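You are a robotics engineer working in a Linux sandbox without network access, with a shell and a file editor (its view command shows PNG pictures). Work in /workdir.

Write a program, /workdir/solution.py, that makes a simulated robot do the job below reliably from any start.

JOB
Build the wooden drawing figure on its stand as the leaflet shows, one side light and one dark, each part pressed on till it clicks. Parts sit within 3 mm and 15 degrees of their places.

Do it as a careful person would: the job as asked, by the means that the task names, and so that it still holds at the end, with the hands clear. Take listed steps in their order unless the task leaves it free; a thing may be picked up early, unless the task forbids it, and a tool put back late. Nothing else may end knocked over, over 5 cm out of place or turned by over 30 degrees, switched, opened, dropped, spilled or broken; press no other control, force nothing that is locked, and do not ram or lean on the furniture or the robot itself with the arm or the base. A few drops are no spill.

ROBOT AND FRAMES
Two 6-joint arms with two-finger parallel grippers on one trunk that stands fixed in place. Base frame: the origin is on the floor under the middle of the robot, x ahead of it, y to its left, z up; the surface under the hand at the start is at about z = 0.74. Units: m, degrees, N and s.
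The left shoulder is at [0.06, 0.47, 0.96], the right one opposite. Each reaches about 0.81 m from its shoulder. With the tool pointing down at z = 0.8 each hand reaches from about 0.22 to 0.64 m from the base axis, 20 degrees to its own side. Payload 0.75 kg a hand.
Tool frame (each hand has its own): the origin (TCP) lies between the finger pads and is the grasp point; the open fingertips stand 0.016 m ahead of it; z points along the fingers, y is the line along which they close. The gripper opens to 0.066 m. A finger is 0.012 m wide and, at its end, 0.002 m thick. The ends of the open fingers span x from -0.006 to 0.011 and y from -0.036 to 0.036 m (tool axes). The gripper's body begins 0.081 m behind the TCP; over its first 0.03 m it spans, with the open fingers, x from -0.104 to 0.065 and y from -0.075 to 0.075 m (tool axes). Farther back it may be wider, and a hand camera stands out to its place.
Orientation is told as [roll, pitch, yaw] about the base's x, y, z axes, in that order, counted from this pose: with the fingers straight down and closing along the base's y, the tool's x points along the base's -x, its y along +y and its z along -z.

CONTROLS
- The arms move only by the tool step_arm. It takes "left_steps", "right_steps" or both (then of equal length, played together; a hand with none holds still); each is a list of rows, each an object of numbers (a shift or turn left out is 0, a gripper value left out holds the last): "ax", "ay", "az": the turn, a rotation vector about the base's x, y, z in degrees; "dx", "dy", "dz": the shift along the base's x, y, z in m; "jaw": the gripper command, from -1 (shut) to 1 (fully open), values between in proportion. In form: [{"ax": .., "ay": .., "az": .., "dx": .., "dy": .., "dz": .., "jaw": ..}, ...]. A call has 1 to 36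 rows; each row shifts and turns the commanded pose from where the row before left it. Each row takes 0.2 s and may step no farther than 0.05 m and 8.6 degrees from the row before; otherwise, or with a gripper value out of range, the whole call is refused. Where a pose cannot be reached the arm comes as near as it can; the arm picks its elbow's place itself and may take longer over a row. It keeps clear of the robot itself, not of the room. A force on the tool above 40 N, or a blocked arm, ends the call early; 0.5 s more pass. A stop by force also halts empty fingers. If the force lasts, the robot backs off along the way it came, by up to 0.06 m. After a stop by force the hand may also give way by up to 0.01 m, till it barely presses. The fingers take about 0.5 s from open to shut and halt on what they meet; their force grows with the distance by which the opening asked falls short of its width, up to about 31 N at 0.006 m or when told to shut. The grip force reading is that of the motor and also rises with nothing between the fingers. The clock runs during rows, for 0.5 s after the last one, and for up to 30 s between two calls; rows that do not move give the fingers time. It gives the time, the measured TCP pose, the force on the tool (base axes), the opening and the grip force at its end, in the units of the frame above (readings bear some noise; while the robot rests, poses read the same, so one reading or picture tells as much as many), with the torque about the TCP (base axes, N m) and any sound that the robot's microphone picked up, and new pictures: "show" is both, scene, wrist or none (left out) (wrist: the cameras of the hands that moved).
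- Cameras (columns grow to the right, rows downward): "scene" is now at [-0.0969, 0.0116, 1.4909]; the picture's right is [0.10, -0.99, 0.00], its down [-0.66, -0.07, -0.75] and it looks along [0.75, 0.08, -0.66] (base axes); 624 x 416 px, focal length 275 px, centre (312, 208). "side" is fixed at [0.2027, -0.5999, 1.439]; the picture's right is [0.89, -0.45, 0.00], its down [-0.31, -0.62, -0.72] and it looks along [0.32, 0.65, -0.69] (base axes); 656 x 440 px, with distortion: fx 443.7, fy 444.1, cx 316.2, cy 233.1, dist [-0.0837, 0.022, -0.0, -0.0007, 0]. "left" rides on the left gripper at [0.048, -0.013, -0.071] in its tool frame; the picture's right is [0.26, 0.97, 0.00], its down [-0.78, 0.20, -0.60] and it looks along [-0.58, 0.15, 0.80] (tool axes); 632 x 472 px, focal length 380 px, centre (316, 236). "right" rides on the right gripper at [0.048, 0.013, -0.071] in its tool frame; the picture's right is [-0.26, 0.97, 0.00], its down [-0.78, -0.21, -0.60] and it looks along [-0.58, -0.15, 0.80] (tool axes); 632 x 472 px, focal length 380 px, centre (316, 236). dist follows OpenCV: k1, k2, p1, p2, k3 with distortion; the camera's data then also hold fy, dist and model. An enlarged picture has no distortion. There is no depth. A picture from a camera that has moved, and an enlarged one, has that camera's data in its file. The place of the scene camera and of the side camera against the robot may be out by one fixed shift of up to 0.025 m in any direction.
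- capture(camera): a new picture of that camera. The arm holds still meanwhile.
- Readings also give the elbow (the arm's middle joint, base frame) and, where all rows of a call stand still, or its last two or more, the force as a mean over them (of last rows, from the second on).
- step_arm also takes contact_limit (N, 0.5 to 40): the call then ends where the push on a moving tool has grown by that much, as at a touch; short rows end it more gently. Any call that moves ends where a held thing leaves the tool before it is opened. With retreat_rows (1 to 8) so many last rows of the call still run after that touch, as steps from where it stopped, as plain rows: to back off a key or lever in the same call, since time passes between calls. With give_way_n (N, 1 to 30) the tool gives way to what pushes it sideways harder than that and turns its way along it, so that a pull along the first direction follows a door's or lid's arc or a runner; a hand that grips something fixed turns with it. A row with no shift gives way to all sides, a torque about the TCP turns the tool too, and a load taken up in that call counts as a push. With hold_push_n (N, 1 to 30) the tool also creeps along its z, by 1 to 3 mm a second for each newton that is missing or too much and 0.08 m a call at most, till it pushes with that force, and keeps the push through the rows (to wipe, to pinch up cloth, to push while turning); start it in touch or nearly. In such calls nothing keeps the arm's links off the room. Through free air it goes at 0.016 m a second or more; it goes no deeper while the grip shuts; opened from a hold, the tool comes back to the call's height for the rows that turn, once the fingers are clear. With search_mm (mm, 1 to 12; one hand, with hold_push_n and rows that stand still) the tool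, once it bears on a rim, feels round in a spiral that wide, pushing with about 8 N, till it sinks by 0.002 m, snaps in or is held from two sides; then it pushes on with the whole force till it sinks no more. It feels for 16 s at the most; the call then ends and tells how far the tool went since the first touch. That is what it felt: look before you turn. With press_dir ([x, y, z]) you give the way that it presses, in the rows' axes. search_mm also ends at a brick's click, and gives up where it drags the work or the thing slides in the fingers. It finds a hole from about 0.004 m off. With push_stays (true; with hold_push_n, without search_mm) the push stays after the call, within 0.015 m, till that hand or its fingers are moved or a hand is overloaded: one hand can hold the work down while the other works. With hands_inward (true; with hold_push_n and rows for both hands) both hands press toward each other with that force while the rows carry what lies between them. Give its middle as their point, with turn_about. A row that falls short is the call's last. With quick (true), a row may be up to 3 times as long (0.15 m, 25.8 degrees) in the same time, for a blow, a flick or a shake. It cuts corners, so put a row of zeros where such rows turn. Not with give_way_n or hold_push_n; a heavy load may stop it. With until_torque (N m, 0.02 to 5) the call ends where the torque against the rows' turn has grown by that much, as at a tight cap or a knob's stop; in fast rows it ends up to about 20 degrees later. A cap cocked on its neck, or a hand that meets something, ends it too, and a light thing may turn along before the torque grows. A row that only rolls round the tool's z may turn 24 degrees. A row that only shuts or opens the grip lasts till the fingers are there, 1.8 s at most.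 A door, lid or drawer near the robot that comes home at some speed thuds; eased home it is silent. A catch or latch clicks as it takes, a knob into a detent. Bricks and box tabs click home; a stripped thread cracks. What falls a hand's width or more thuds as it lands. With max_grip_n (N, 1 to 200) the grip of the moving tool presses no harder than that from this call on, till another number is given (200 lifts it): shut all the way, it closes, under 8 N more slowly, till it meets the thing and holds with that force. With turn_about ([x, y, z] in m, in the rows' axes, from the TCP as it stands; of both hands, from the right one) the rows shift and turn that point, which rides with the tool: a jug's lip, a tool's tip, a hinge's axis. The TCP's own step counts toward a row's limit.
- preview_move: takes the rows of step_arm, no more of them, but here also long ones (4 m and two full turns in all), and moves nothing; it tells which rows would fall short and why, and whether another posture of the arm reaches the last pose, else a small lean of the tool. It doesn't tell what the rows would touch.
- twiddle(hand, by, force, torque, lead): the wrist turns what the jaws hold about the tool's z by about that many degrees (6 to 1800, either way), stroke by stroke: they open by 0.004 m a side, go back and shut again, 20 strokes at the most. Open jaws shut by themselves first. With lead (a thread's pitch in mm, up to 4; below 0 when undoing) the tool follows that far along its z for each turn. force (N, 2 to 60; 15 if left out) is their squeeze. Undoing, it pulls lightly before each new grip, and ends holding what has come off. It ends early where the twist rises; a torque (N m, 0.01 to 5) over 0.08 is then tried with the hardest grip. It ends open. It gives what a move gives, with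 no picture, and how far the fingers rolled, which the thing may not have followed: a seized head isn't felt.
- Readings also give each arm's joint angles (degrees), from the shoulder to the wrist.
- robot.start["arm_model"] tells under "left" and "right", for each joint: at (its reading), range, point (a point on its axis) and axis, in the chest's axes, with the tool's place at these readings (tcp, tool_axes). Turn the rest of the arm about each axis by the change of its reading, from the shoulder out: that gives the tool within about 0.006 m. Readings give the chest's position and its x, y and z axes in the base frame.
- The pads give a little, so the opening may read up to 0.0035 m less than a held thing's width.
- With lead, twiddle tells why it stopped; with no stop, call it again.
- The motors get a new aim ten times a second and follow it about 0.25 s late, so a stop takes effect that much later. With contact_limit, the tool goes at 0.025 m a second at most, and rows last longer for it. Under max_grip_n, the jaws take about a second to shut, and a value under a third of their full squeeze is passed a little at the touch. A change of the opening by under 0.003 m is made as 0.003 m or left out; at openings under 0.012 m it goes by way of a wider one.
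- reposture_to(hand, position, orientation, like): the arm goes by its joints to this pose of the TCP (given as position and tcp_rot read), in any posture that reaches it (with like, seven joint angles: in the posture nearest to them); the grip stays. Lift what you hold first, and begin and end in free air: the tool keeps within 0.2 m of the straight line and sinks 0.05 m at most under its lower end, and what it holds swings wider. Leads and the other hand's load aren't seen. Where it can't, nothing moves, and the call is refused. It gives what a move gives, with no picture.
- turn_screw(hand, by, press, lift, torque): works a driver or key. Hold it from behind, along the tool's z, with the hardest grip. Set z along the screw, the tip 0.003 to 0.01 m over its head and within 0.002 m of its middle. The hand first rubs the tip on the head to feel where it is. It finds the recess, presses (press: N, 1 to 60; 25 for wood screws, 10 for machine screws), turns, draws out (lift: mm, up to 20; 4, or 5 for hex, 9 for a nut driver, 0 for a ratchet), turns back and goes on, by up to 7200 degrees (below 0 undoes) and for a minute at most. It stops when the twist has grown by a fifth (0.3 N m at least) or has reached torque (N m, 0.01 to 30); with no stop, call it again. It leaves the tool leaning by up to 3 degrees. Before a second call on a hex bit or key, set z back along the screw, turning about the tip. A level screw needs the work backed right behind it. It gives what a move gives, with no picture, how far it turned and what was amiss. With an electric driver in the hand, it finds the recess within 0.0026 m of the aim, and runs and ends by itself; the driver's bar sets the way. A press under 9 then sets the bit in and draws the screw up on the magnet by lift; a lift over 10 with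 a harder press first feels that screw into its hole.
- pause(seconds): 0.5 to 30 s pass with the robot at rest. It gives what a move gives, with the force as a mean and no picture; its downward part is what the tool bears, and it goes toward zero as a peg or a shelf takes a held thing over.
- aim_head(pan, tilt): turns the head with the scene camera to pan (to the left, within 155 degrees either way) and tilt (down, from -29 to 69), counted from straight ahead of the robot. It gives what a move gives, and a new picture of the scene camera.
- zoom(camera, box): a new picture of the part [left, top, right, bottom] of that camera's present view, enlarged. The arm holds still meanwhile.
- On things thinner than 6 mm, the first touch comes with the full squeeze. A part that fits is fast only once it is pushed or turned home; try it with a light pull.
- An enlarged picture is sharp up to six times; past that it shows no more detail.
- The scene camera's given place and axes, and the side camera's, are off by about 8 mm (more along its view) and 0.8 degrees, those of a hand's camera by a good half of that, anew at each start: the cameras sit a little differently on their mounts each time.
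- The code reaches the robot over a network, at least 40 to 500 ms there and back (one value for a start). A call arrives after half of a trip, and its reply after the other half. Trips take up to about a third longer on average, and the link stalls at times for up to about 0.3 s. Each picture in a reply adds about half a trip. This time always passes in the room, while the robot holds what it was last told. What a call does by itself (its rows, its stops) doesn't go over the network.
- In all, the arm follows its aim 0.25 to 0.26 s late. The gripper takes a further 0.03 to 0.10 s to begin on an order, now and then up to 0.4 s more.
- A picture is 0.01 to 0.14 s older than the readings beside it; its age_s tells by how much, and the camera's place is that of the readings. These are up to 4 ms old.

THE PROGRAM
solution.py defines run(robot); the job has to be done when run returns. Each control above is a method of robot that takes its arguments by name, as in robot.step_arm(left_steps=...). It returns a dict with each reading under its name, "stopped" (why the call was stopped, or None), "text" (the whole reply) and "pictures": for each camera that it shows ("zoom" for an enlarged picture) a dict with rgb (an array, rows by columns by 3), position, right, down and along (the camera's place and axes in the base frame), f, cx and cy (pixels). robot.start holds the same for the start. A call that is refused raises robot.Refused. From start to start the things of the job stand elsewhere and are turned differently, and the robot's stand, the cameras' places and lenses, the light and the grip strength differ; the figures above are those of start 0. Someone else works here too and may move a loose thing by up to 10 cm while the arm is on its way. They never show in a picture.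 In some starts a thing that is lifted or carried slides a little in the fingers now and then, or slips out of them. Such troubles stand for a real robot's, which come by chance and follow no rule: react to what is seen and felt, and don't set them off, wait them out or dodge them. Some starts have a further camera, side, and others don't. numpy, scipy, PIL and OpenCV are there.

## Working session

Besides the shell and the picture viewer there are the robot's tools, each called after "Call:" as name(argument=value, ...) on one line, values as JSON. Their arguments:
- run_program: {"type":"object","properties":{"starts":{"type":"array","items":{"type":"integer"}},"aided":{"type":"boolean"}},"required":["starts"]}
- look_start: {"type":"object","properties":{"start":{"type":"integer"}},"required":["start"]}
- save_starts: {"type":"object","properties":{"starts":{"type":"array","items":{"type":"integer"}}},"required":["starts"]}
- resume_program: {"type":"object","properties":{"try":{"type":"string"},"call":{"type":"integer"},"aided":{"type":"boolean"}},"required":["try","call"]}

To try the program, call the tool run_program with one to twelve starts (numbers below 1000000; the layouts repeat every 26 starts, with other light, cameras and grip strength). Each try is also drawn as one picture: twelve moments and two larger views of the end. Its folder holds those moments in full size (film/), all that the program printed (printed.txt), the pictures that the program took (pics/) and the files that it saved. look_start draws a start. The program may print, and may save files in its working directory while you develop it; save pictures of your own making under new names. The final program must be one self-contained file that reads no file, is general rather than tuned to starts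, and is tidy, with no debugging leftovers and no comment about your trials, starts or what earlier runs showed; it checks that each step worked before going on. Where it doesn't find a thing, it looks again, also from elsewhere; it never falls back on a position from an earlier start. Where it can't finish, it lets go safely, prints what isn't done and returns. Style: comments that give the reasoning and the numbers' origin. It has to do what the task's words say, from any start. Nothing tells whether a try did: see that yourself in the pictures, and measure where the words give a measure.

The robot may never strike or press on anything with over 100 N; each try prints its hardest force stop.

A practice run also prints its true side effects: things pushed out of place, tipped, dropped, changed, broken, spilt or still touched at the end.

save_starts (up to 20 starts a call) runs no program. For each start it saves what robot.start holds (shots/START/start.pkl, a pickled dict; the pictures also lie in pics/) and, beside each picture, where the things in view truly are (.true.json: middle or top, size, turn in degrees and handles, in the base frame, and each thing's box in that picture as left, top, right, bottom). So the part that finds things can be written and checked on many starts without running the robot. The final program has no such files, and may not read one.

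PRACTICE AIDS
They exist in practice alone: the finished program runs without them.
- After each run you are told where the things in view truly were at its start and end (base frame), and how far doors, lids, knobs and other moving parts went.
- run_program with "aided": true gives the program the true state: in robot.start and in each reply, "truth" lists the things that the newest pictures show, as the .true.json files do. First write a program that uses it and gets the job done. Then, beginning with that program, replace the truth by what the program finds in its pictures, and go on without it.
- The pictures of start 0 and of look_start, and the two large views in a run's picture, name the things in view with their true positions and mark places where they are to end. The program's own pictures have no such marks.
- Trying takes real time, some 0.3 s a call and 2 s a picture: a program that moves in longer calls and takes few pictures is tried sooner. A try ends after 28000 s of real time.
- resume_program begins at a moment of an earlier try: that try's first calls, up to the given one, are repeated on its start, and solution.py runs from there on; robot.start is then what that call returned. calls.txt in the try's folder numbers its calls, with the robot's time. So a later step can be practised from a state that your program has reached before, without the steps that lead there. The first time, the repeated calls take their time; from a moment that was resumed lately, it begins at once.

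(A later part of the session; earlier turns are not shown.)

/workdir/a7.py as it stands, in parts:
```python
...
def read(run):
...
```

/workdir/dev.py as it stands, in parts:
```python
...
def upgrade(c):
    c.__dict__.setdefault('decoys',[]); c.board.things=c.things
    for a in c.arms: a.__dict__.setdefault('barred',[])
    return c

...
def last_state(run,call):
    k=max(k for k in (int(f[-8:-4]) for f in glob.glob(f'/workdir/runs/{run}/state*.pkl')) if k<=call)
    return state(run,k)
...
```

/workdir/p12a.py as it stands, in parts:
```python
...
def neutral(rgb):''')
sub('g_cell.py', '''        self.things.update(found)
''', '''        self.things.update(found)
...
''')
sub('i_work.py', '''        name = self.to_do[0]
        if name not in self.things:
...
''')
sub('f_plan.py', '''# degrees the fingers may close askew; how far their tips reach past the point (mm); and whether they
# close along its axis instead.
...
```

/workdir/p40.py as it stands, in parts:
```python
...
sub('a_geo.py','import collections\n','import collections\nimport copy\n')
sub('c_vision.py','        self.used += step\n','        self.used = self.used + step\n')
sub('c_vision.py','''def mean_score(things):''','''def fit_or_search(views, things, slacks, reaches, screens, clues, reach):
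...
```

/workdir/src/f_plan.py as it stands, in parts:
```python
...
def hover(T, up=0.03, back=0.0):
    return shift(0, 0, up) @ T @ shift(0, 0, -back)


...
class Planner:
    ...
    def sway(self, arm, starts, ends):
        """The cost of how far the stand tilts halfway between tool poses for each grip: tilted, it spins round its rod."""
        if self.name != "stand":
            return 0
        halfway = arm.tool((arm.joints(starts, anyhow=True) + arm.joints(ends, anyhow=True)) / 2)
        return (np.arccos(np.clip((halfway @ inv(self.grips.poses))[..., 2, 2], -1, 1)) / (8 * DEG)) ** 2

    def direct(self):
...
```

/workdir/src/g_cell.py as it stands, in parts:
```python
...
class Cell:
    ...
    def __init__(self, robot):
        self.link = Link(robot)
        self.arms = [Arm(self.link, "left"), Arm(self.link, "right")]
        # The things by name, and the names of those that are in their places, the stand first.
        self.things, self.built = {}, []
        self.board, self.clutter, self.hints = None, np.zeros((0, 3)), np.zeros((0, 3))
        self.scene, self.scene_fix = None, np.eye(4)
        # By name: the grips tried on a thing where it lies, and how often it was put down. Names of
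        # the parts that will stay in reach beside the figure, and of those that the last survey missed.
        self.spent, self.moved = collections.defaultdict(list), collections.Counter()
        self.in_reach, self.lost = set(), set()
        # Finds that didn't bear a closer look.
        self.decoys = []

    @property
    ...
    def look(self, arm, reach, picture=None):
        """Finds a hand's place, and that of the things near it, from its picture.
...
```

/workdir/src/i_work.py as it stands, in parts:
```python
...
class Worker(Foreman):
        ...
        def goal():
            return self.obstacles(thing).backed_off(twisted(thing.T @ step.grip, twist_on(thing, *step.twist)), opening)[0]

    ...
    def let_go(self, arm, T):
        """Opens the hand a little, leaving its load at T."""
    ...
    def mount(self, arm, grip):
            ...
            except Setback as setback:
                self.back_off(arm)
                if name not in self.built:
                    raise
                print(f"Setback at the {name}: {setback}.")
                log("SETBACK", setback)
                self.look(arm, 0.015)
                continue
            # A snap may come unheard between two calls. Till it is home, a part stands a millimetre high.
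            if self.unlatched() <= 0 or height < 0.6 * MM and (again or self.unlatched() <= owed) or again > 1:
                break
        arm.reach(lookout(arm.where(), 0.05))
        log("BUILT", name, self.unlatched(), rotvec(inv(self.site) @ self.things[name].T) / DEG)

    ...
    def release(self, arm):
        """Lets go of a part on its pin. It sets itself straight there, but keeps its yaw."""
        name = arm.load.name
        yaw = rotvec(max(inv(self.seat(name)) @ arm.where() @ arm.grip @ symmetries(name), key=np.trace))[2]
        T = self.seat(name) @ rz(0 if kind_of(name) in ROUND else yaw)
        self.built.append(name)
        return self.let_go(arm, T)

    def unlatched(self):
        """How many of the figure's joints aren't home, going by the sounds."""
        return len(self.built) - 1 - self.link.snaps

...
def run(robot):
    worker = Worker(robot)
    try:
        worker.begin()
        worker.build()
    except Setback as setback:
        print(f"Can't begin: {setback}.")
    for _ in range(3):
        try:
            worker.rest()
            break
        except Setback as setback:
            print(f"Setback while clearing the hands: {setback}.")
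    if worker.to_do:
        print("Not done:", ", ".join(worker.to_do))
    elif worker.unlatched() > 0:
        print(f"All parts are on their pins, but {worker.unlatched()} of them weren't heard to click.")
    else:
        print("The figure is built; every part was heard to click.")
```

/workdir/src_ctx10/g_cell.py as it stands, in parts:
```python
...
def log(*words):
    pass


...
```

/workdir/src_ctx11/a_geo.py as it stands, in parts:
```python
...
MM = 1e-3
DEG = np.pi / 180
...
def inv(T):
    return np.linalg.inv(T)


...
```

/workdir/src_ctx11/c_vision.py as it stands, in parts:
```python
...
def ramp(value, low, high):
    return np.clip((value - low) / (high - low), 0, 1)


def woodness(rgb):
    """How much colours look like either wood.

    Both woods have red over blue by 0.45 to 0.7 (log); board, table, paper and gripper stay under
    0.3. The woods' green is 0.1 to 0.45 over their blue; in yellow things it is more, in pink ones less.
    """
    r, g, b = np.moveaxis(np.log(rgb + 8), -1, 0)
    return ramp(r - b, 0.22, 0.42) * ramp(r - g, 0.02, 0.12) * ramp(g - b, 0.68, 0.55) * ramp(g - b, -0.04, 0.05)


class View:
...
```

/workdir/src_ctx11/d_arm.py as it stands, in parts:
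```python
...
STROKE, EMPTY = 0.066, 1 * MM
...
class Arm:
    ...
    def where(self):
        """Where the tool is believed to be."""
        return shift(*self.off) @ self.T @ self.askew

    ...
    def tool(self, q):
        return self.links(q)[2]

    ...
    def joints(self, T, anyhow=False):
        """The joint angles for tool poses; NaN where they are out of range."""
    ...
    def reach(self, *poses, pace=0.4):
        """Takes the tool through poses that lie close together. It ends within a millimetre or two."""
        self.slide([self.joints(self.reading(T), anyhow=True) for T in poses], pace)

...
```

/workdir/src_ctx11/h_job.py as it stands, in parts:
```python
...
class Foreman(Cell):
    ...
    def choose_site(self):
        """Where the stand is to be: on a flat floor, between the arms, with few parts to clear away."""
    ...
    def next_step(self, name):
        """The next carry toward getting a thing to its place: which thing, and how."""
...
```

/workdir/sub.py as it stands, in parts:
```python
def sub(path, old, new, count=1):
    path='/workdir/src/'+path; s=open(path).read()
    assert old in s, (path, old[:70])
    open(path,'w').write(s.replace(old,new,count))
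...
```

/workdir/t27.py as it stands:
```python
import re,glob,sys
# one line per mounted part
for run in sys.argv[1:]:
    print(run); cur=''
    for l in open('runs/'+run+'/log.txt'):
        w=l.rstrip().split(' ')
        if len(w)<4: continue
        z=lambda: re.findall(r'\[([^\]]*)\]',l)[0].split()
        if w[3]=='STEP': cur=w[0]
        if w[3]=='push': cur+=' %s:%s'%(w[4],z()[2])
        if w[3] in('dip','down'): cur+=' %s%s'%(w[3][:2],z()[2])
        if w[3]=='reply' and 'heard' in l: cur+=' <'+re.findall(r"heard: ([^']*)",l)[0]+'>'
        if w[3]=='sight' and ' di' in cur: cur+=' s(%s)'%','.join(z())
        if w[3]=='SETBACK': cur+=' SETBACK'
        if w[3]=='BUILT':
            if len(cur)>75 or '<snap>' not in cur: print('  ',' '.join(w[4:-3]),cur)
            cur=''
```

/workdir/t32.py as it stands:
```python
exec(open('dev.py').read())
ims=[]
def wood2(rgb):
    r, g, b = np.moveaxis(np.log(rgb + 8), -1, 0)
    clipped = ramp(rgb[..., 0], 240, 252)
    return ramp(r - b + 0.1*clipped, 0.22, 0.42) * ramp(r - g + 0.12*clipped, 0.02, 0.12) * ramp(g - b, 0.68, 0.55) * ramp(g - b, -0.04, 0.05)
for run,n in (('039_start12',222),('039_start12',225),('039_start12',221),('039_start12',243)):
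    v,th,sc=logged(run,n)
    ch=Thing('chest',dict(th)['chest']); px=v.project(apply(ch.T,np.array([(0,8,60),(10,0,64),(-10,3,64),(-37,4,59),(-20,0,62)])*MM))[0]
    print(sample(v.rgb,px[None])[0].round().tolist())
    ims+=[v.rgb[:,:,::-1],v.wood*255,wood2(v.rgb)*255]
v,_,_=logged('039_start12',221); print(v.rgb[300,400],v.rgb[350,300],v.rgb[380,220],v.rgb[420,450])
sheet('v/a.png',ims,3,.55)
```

View /workdir/v/a.png

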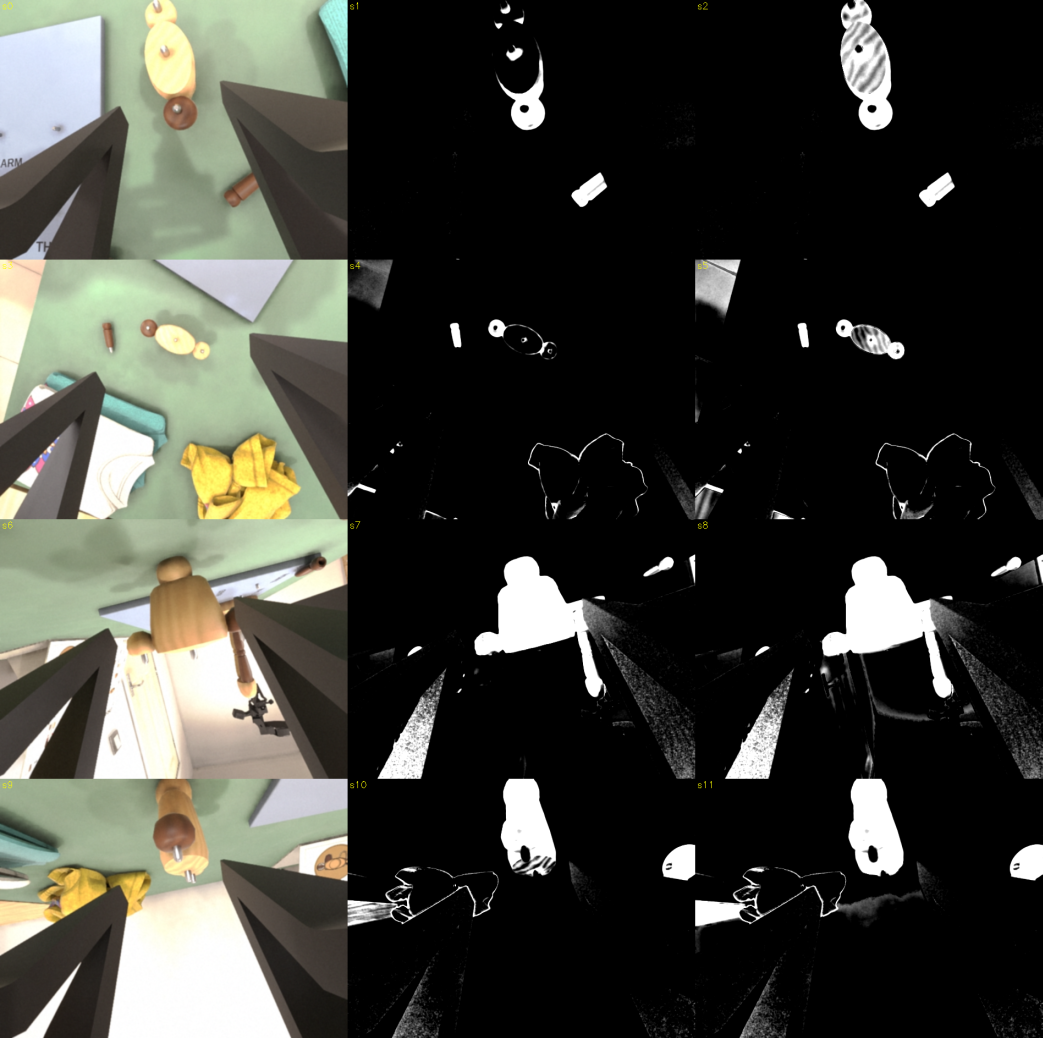

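```bash
cd /workdir && cat > p12b.py <<'EOF'
from sub import *
sub('c_vision.py', '''    0.3. The woods' green is 0.1 to 0.45 over their blue; in yellow things it is more, in pink ones less.
    """
    r, g, b = np.moveaxis(np.log(rgb + 8), -1, 0)
''', '''    0.3. The woods' green is 0.1 to 0.45 over their blue; in yellow things it is more, in pink ones less.
    Where bright wood overexposes the red, that is made up for.
    """
    r, g, b = np.moveaxis(np.log(rgb + 8), -1, 0)
    r = r + 0.25 * ramp(rgb[..., 0], 245, 253) * ramp(g - b, 0.08, 0.18)
''')
sub('i_work.py', '''        self.built.append(name)
        return self.let_go(arm, T)
''', '''        self.built.append(name)
        self.let_go(arm, T)
        # Across the hips' width the fingers have 2 mm of room, and would drag the figure along. Higher up they have more.
        if name == "hips" and arm.opening > STROKE - 3 * MM:
            arm.reach(hover(arm.where(), 0.02), pace=0.25)
''')
sub('f_plan.py', '''        """The cost of how far the stand tilts halfway between tool poses for each grip: tilted, it spins round its rod."""
        if self.name != "stand":
            return 0
        halfway = arm.tool((arm.joints(starts, anyhow=True) + arm.joints(ends, anyhow=True)) / 2)
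        return (np.arccos(np.clip((halfway @ inv(self.grips.poses))[..., 2, 2], -1, 1)) / (8 * DEG)) ** 2
''', '''        """The cost of carrying the stand between tool poses for each grip.

        If it tilts on the way, it spins round its rod. In a stretched arm, its weight reads as a blow.
        """
        if self.name != "stand":
            return 0
        starts, ends = arm.joints(starts, anyhow=True), arm.joints(ends, anyhow=True)
        tilt = np.arccos(np.clip((arm.tool((starts + ends) / 2) @ inv(self.grips.poses))[..., 2, 2], -1, 1))
        return (tilt / (8 * DEG)) ** 2 + 8 * ramp(np.minimum(starts, ends)[..., 2], 70 * DEG, 40 * DEG) ** 2
''')
sub('i_work.py', '''            # A snap may come unheard between two calls. Till it is home, a part stands a millimetre high.
            if self.unlatched() <= 0 or height < 0.6 * MM and (again or self.unlatched() <= owed) or again > 1:
                break
''', '''            if self.unlatched() <= 0 or height < 0.6 * MM and self.unlatched() <= owed or again > 1:
                break
            # A snap may come unheard between two calls. Till it is home, a part stands a millimetre high.
            if height < 0.6 * MM and again:
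                self.unheard.append(name)
                self.link.snaps += 1
                break
''')
sub('g_cell.py', '''        # Finds that didn't bear a closer look.
        self.decoys = []
''', '''        # Finds that didn't bear a closer look, and names of parts that were seen to be home but not heard to snap.
        self.decoys, self.unheard = [], []
''')
sub('i_work.py', '''    else:
        print("The figure is built; every part was heard to click.")''', '''    elif worker.unheard:
        print("The figure is built. Pressed home and seen to be so, though no click was heard:", ", ".join(worker.unheard))
    else:
        print("The figure is built; every part was heard to click.")''')
EOF
python3 p12b.py; sed -i "s/c.__dict__.setdefault('decoys',\[\]);/c.__dict__.setdefault('decoys',[]); c.__dict__.setdefault('unheard',[]); [t.__dict__.setdefault('contrast',0) for t in c.things.values()];/" dev.py
cat > t33.py <<'EOF'
exec(open('dev.py').read())
for run in ('039_start10','039_start12','039_start5','039_start6','037_start37','037_start18'):
    calls=[int(l.split()[0][1:]) for l in open(f'runs/{run}/log.txt') if 'STEP stand' in l]
    c=last_state(run,calls[0]); c.chosen_site=c.choose_site()
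    n,s=c.next_step('stand')
    print(run,n,s.arm.name,'%.1f'%s.cost,s.final,(s.goal@s.grip)[:3,2],s.arm.joints(s.start@s.grip,anyhow=True)/DEG,s.arm.joints(s.goal@s.grip,anyhow=True)/DEG)
EOF
OMP_NUM_THREADS=1 python3 t33.py; sed -i 's/wood2(v.rgb)\*255/v.wood*0/; s/v.wood\*255,v.wood\*0/v.wood*255/; s/ims,3,.55/ims,4,.5/' t32.py; OMP_NUM_THREADS=1 python3 t32.py >/dev/null 2>&1
```

```text
039_start10 stand left 6.0 False [-0.23 -0.85 -0.47] [ 31.62  47.54  67.1   71.45  29.06 -78.25] [  31.8    42.09   78.92   72.23   62.58 -112.42]
039_start12 stand left 3.5 True [-0.49 -0.49 -0.72] [ 27.68  47.61  60.58  31.    39.64 -39.32] [  40.54   49.6    57.8    44.59   80.58 -105.35]
039_start5 stand left 2.1 True [ 0.18 -0.18 -0.97] [ 50.89  42.66  61.02  15.45  75.97 -90.54] [52.41 44.85 56.95 -2.14 63.33  8.13]
039_start6 stand left 10.3 False [-0.13 -0.48 -0.87] [ 44.83  42.69  64.96 -10.54  43.65  20.41] [ 43.2   45.11  60.42  29.75  62.64 -72.95]
037_start37 stand left 2.8 True [ 0.18 -0.18 -0.97] [  44.07   18.94  102.23   10.65   61.42 -117.54] [52.41 44.85 56.95 -2.14 63.33  8.13]
037_start18 stand left 2.1 True [-0.13 -0.48 -0.87] [ 42.49  39.28  71.27 -19.32  43.96  38.28] [ 41.52  39.09  71.61  31.46  59.01 -77.54]
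```

View /workdir/v/a.png

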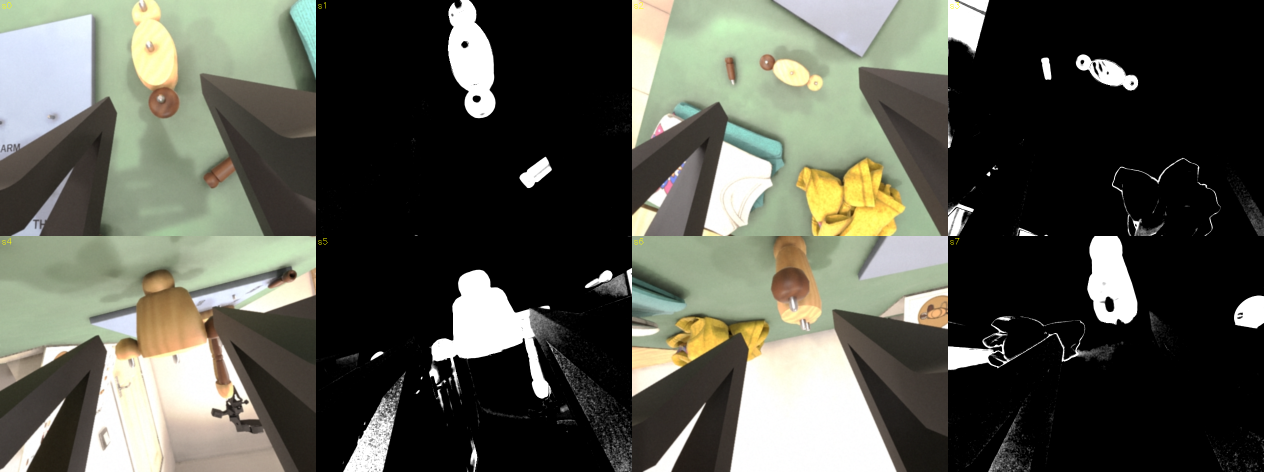

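```bash
cd /workdir && ls && cat build.sh && cat e10.py && wc -l src/*.py && ls runs | tail -5
```

```text
a2.py
a4.py
a5.py
a6.py
a7.py
a8.py
a9.py
ba.pkl
build.sh
dev.py
e1.py
e10.py
e11.py
e12.py
e2.py
e3.py
e4.py
e5.py
e6.py
e7.py
e8.py
e9.py
fingerfit.py
fingerfit2.py
fits.pkl
kin.py
lg.py
lint.py
mkstates.py
mont.py
o1.txt
o2.txt
p1.py
p10.py
p12a.py
p12b.py
p2.py
p3.py
p4.py
p40.py
p41.py
p42.py
p43.py
p44.py
p5.py
p6.py
p7.py
p8.py
p9.py
pics
plot.py
rawv.py
runs
shapeba.py
shapefit.py
shapes0.py
shots
sol_039.py
solution.py
src
src_ctx10
src_ctx11
src_ctx5
src_ctx6
src_ctx7
src_ctx8
src_ctx9
st.py
start0
states
sub.py
t1.py
t10.py
t11.py
t12.py
t13.py
t14.py
t15.py
t16.py
t17.py
t18.py
t19.py
t2.py
t20.py
t21.py
t22.py
t23.py
t24.py
t25.py
t26.py
t27.py
t28.py
t29.py
t3.py
t30.py
t31.py
t32.py
t33.py
t4.py
t5.py
t6.py
t7.py
t8.py
t9.py
t_survey.py
v
#!/bin/sh
# build.sh [extra.py]: development build with the debug hooks
cd /workdir; cat src/[a-z]_*.py $1 > solution.py; python3 -c "import ast;ast.parse(open('solution.py').read())"
RESUME = None
STOP = None
_advance, _run = Worker.advance, run
class _Quit(Exception): pass
def _adv(c):
    dump(c)
    if STOP and STOP(c): raise _Quit
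    _advance(c)
Worker.advance = _adv
_log = log; _SET = [0]
def log(*w):
    _log(*w)
    if w and isinstance(w[0], str) and w[0] == 'SETBACK':
        _SET[0] += 1; print('  at call', _CALLS[0])
        if _SET[0] > 6: raise _Quit
def run(robot):
    import traceback
    spy = Spy(robot)
    try:
        if RESUME:
            c = restore('/workdir/runs/%s/state%04d.pkl' % RESUME, spy); _CALLS[0] = RESUME[1]
            c.build(); print(c.to_do, c.unlatched())
        else: _run(spy)
    except _Quit: pass
    except Exception: print(traceback.format_exc()[-700:])
    print(_CALLS[0], 'calls', int(time.time() - _T0), 's')
   107 src/a_geo.py
   160 src/b_shapes.py
   309 src/c_vision.py
   250 src/d_arm.py
   394 src/e_survey.py
   499 src/f_plan.py
   336 src/g_cell.py
   115 src/h_job.py
   491 src/i_work.py
    56 src/z_debug.py
  2717 total
038_start8
039_start10
039_start12
039_start5
039_start6
```

```bash
cd /workdir && cp -r src src_ctx12 && ./build.sh e10.py
```

```text
(no output)
```

Call:
run_program(starts=[14,15,19,11])

```text
start 14: the program ran to its end; ended at 1559 s after 990 calls; force stops 0; side effects: none; picture: runs/040_start14/film.png
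truly, at the start (base frame, m): weighted figure stand middle [0.332, -0.039, 0.826], turned -41.0 degrees; light foot middle [0.553, -0.033, 0.758], turned -166.0 degrees; light shin middle [0.395, 0.111, 0.757], turned -118.0 degrees; light thigh middle [0.332, 0.236, 0.75], turned 78.0 degrees; dark foot middle [0.412, -0.241, 0.758], turned -55.0 degrees; dark shin middle [0.461, -0.161, 0.757], turned -102.0 degrees; dark thigh middle [0.601, -0.249, 0.759], turned -147.0 degrees; hips middle [0.608, -0.179, 0.764], turned -66.0 degrees; chest middle [0.331, -0.192, 0.755], turned -91.0 degrees; head middle [0.577, 0.19, 0.772], turned -90.0 degrees; light upper arm middle [0.517, 0.082, 0.757], turned -174.0 degrees; light forearm middle [0.644, 0.199, 0.746], turned 2.0 degrees; light hand middle [0.383, 0.223, 0.755], turned -144.0 degrees; dark upper arm middle [0.468, -0.229, 0.757], turned 117.0 degrees; dark forearm middle [0.455, -0.108, 0.755], turned 153.0 degrees; dark hand middle [0.455, -0.352, 0.746], turned -47.0 degrees
truly, at the end (base frame, m): weighted figure stand middle [0.425, 0.0, 0.83], turned -89.0 degrees; light foot middle [0.415, 0.019, 0.781], turned -89.0 degrees; light shin middle [0.425, 0.019, 0.817], turned 107.0 degrees; light thigh middle [0.425, 0.019, 0.876], turned 110.0 degrees; dark foot middle [0.415, -0.019, 0.781], turned -91.0 degrees; dark shin middle [0.426, -0.019, 0.817], turned -105.0 degrees; dark thigh middle [0.425, -0.019, 0.876], turned -79.0 degrees; hips middle [0.425, 0.0, 0.924], turned 87.0 degrees; chest middle [0.425, 0.0, 0.972], turned -92.0 degrees; head middle [0.425, 0.0, 1.024], turned -101.0 degrees; light upper arm middle [0.427, 0.037, 1.024], turned 112.0 degrees; light forearm middle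 [0.427, 0.037, 1.066], turned -75.0 degrees; light hand middle [0.427, 0.037, 1.098], turned 88.0 degrees; dark upper arm middle [0.424, -0.037, 1.024], turned -77.0 degrees; dark forearm middle [0.424, -0.037, 1.066], turned -73.0 degrees; dark hand middle [0.424, -0.037, 1.098], turned 88.0 degrees
Setback at the light hand: the light hand sits too far askew in the fingers.
  at call 873
The figure is built; every part was heard to click.
990 calls 2747 s

start 15: the program ran to its end; ended at 1777 s after 1112 calls; force stops 0; side effects: none; picture: runs/040_start15/film.png
truly, at the start (base frame, m): weighted figure stand middle [0.543, 0.115, 0.83], turned 162.0 degrees; light foot middle [0.282, 0.14, 0.749], turned -111.0 degrees; light shin middle [0.279, 0.289, 0.748], turned -23.0 degrees; light thigh middle [0.421, 0.369, 0.759], turned -68.0 degrees; dark foot middle [0.471, 0.012, 0.758], turned -53.0 degrees; dark shin middle [0.405, -0.046, 0.757], turned -63.0 degrees; dark thigh middle [0.555, -0.222, 0.75], turned 135.0 degrees; hips middle [0.614, 0.22, 0.755], turned 23.0 degrees; chest middle [0.426, -0.22, 0.755], turned 134.0 degrees; head middle [0.533, 0.332, 0.772], turned -90.0 degrees; light upper arm middle [0.397, 0.175, 0.757], turned 49.0 degrees; light forearm middle [0.58, 0.386, 0.752], turned -29.0 degrees; light hand middle [0.289, 0.387, 0.746], turned 46.0 degrees; dark upper arm middle [0.38, 0.065, 0.757], turned -52.0 degrees; dark forearm middle [0.462, -0.049, 0.755], turned -57.0 degrees; dark hand middle [0.583, 0.018, 0.747], turned -174.0 degrees
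truly, at the end (base frame, m): weighted figure stand middle [0.47, 0.066, 0.83], turned -88.0 degrees; light foot middle [0.459, 0.085, 0.781], turned -88.0 degrees; light shin middle [0.47, 0.085, 0.817], turned -13.0 degrees; light thigh middle [0.47, 0.085, 0.876], turned 110.0 degrees; dark foot middle [0.46, 0.047, 0.781], turned -90.0 degrees; dark shin middle [0.47, 0.047, 0.817], turned -103.0 degrees; dark thigh middle [0.47, 0.047, 0.876], turned 74.0 degrees; hips middle [0.47, 0.066, 0.924], turned 87.0 degrees; chest middle [0.47, 0.066, 0.972], turned -88.0 degrees; head middle [0.47, 0.066, 1.024], turned -101.0 degrees; light upper arm middle [0.469, 0.103, 1.024], turned 102.0 degrees; light forearm middle [0.469, 0.103, 1.066], turned 82.0 degrees; light hand middle [0.469, 0.103, 1.098], turned 96.0 degrees; dark upper arm middle [0.471, 0.029, 1.024], turned -78.0 degrees; dark forearm middle [0.471, 0.029, 1.066], turned -73.0 degrees; dark hand middle [0.471, 0.029, 1.098], turned 76.0 degrees
Setback at the dark foot: the dark foot doesn't find its pin.
  at call 358
The figure is built; every part was heard to click.
1112 calls 3001 s

start 19: the program ran to its end; ended at 1599 s after 1010 calls; force stops 0; side effects: none; picture: runs/040_start19/film.png
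truly, at the start (base frame, m): weighted figure stand middle [0.486, 0.071, 0.83], turned -159.0 degrees; light foot middle [0.29, 0.167, 0.749], turned 48.0 degrees; light shin middle [0.344, 0.251, 0.757], turned -19.0 degrees; light thigh middle [0.275, 0.347, 0.75], turned 167.0 degrees; dark foot middle [0.356, -0.109, 0.758], turned -125.0 degrees; dark shin middle [0.465, -0.045, 0.757], turned 123.0 degrees; dark thigh middle [0.384, -0.267, 0.75], turned -39.0 degrees; hips middle [0.301, 0.055, 0.756], turned -37.0 degrees; chest middle [0.53, -0.21, 0.764], turned 78.0 degrees; head middle [0.527, 0.29, 0.772], turned -90.0 degrees; light upper arm middle [0.584, 0.077, 0.748], turned -179.0 degrees; light forearm middle [0.454, 0.366, 0.755], turned 1.0 degrees; light hand middle [0.312, 0.344, 0.751], turned -111.0 degrees; dark upper arm middle [0.426, -0.121, 0.757], turned -164.0 degrees; dark forearm middle [0.382, 0.024, 0.755], turned 74.0 degrees; dark hand middle [0.302, -0.173, 0.748], turned -53.0 degrees
truly, at the end (base frame, m): weighted figure stand middle [0.469, 0.031, 0.83], turned -88.0 degrees; light foot middle [0.458, 0.049, 0.781], turned -88.0 degrees; light shin middle [0.468, 0.05, 0.817], turned 108.0 degrees; light thigh middle [0.469, 0.05, 0.876], turned 109.0 degrees; dark foot middle [0.459, 0.011, 0.781], turned -87.0 degrees; dark shin middle [0.47, 0.012, 0.817], turned -133.0 degrees; dark thigh middle [0.469, 0.012, 0.876], turned -14.0 degrees; hips middle [0.469, 0.031, 0.924], turned 88.0 degrees; chest middle [0.469, 0.031, 0.972], turned -93.0 degrees; head middle [0.469, 0.031, 1.024], turned -81.0 degrees; light upper arm middle [0.471, 0.068, 1.024], turned 74.0 degrees; light forearm middle [0.471, 0.068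, 1.066], turned 73.0 degrees; light hand middle [0.471, 0.068, 1.098], turned 89.0 degrees; dark upper arm middle [0.467, -0.006, 1.024], turned -104.0 degrees; dark forearm middle [0.467, -0.006, 1.066], turned -108.0 degrees; dark hand middle [0.467, -0.006, 1.098], turned 88.0 degrees
Setback at the light hand: the light hand sits too far askew in the fingers.
  at call 882
The figure is built; every part was heard to click.
1010 calls 2867 s

start 11: the program ran to its end; ended at 1617 s after 998 calls; force stops 0; side effects: none; picture: runs/040_start11/film.png
truly, at the start (base frame, m): weighted figure stand middle [0.33, 0.176, 0.826], turned 160.0 degrees; light foot middle [0.63, 0.046, 0.753], turned 2.0 degrees; light shin middle [0.381, 0.303, 0.757], turned -138.0 degrees; light thigh middle [0.516, 0.337, 0.759], turned 176.0 degrees; dark foot middle [0.394, 0.011, 0.758], turned 13.0 degrees; dark shin middle [0.461, -0.155, 0.757], turned 168.0 degrees; dark thigh middle [0.473, -0.229, 0.759], turned -73.0 degrees; hips middle [0.636, 0.132, 0.756], turned 33.0 degrees; chest middle [0.612, -0.041, 0.764], turned 76.0 degrees; head middle [0.577, 0.289, 0.772], turned -89.0 degrees; light upper arm middle [0.466, 0.171, 0.757], turned -117.0 degrees; light forearm middle [0.477, 0.386, 0.746], turned 84.0 degrees; light hand middle [0.653, 0.234, 0.746], turned 129.0 degrees; dark upper arm middle [0.389, -0.142, 0.757], turned 176.0 degrees; dark forearm middle [0.481, -0.078, 0.755], turned -139.0 degrees; dark hand middle [0.538, -0.196, 0.755], turned 148.0 degrees
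truly, at the end (base frame, m): weighted figure stand middle [0.427, -0.004, 0.83], turned -90.0 degrees; light foot middle [0.417, 0.015, 0.781], turned -89.0 degrees; light shin middle [0.428, 0.015, 0.817], turned 64.0 degrees; light thigh middle [0.427, 0.015, 0.876], turned 76.0 degrees; dark foot middle [0.417, -0.023, 0.781], turned -91.0 degrees; dark shin middle [0.427, -0.023, 0.817], turned -105.0 degrees; dark thigh middle [0.427, -0.023, 0.876], turned -62.0 degrees; hips middle [0.427, -0.004, 0.924], turned 88.0 degrees; chest middle [0.427, -0.004, 0.972], turned -88.0 degrees; head middle [0.427, -0.004, 1.024], turned -91.0 degrees; light upper arm middle [0.426, 0.033, 1.024], turned 78.0 degrees; light forearm middle [0.426, 0.033, 1.066], turned -166.0 degrees; light hand middle [0.426, 0.033, 1.098], turned 94.0 degrees; dark upper arm middle [0.428, -0.041, 1.024], turned -100.0 degrees; dark forearm middle [0.428, -0.041, 1.066], turned -100.0 degrees; dark hand middle [0.428, -0.041, 1.098], turned 89.0 degrees
The figure is built; every part was heard to click.
998 calls 2910 s
```

```bash
cd /workdir && python3 t27.py 040_start14 040_start15 040_start19 040_start11 | head -60
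```

```text
040_start14
   light foot 0 c99 di7.4 do7.4 3:7.0 s(-0.8,2.8,8.1) s(0.0,1.2,12.6) s(-1.7,0.7,13.1) di6.4 do6.3 3:5.9 s(0.1,-0.2,6.5) <snap>
   dark foot 0 c205 di6.6 do0.7 s(-0.7,-1.0,1.0) 3:0.4 <snap> 6:-0.4 <pop> s(-0.9,-1.1,-0.1) <snap>
040_start15
   light foot 0 c146 di8.1 do8.2 3:8.1 s(0.5,2.3,7.8) s(2.8,1.4,13.6) s(1.3,1.1,12.3) di6.9 do1.5 s(0.8,-0.9,1.2) <snap> 3:0.7 <pop> s(0.5,0.4,1.1) 3:1.3 6:1.4 9:1.1 <snap> 12:0.2
   light upper arm 0 c787 di7.9 do6.3 3:1.0 s(0.1,-0.1,0.6) 3:1.1 6:1.0 9:1.0 12:0.9 15:0.9 <snap>
040_start19
040_start11
   light foot 0 c205 di5.2 do1.1 s(1.1,-0.9,1.2) 3:0.7 6:0.6 <snap> 9:0.4 <pop> s(1.3,-1.0,0.4) <snap>
```

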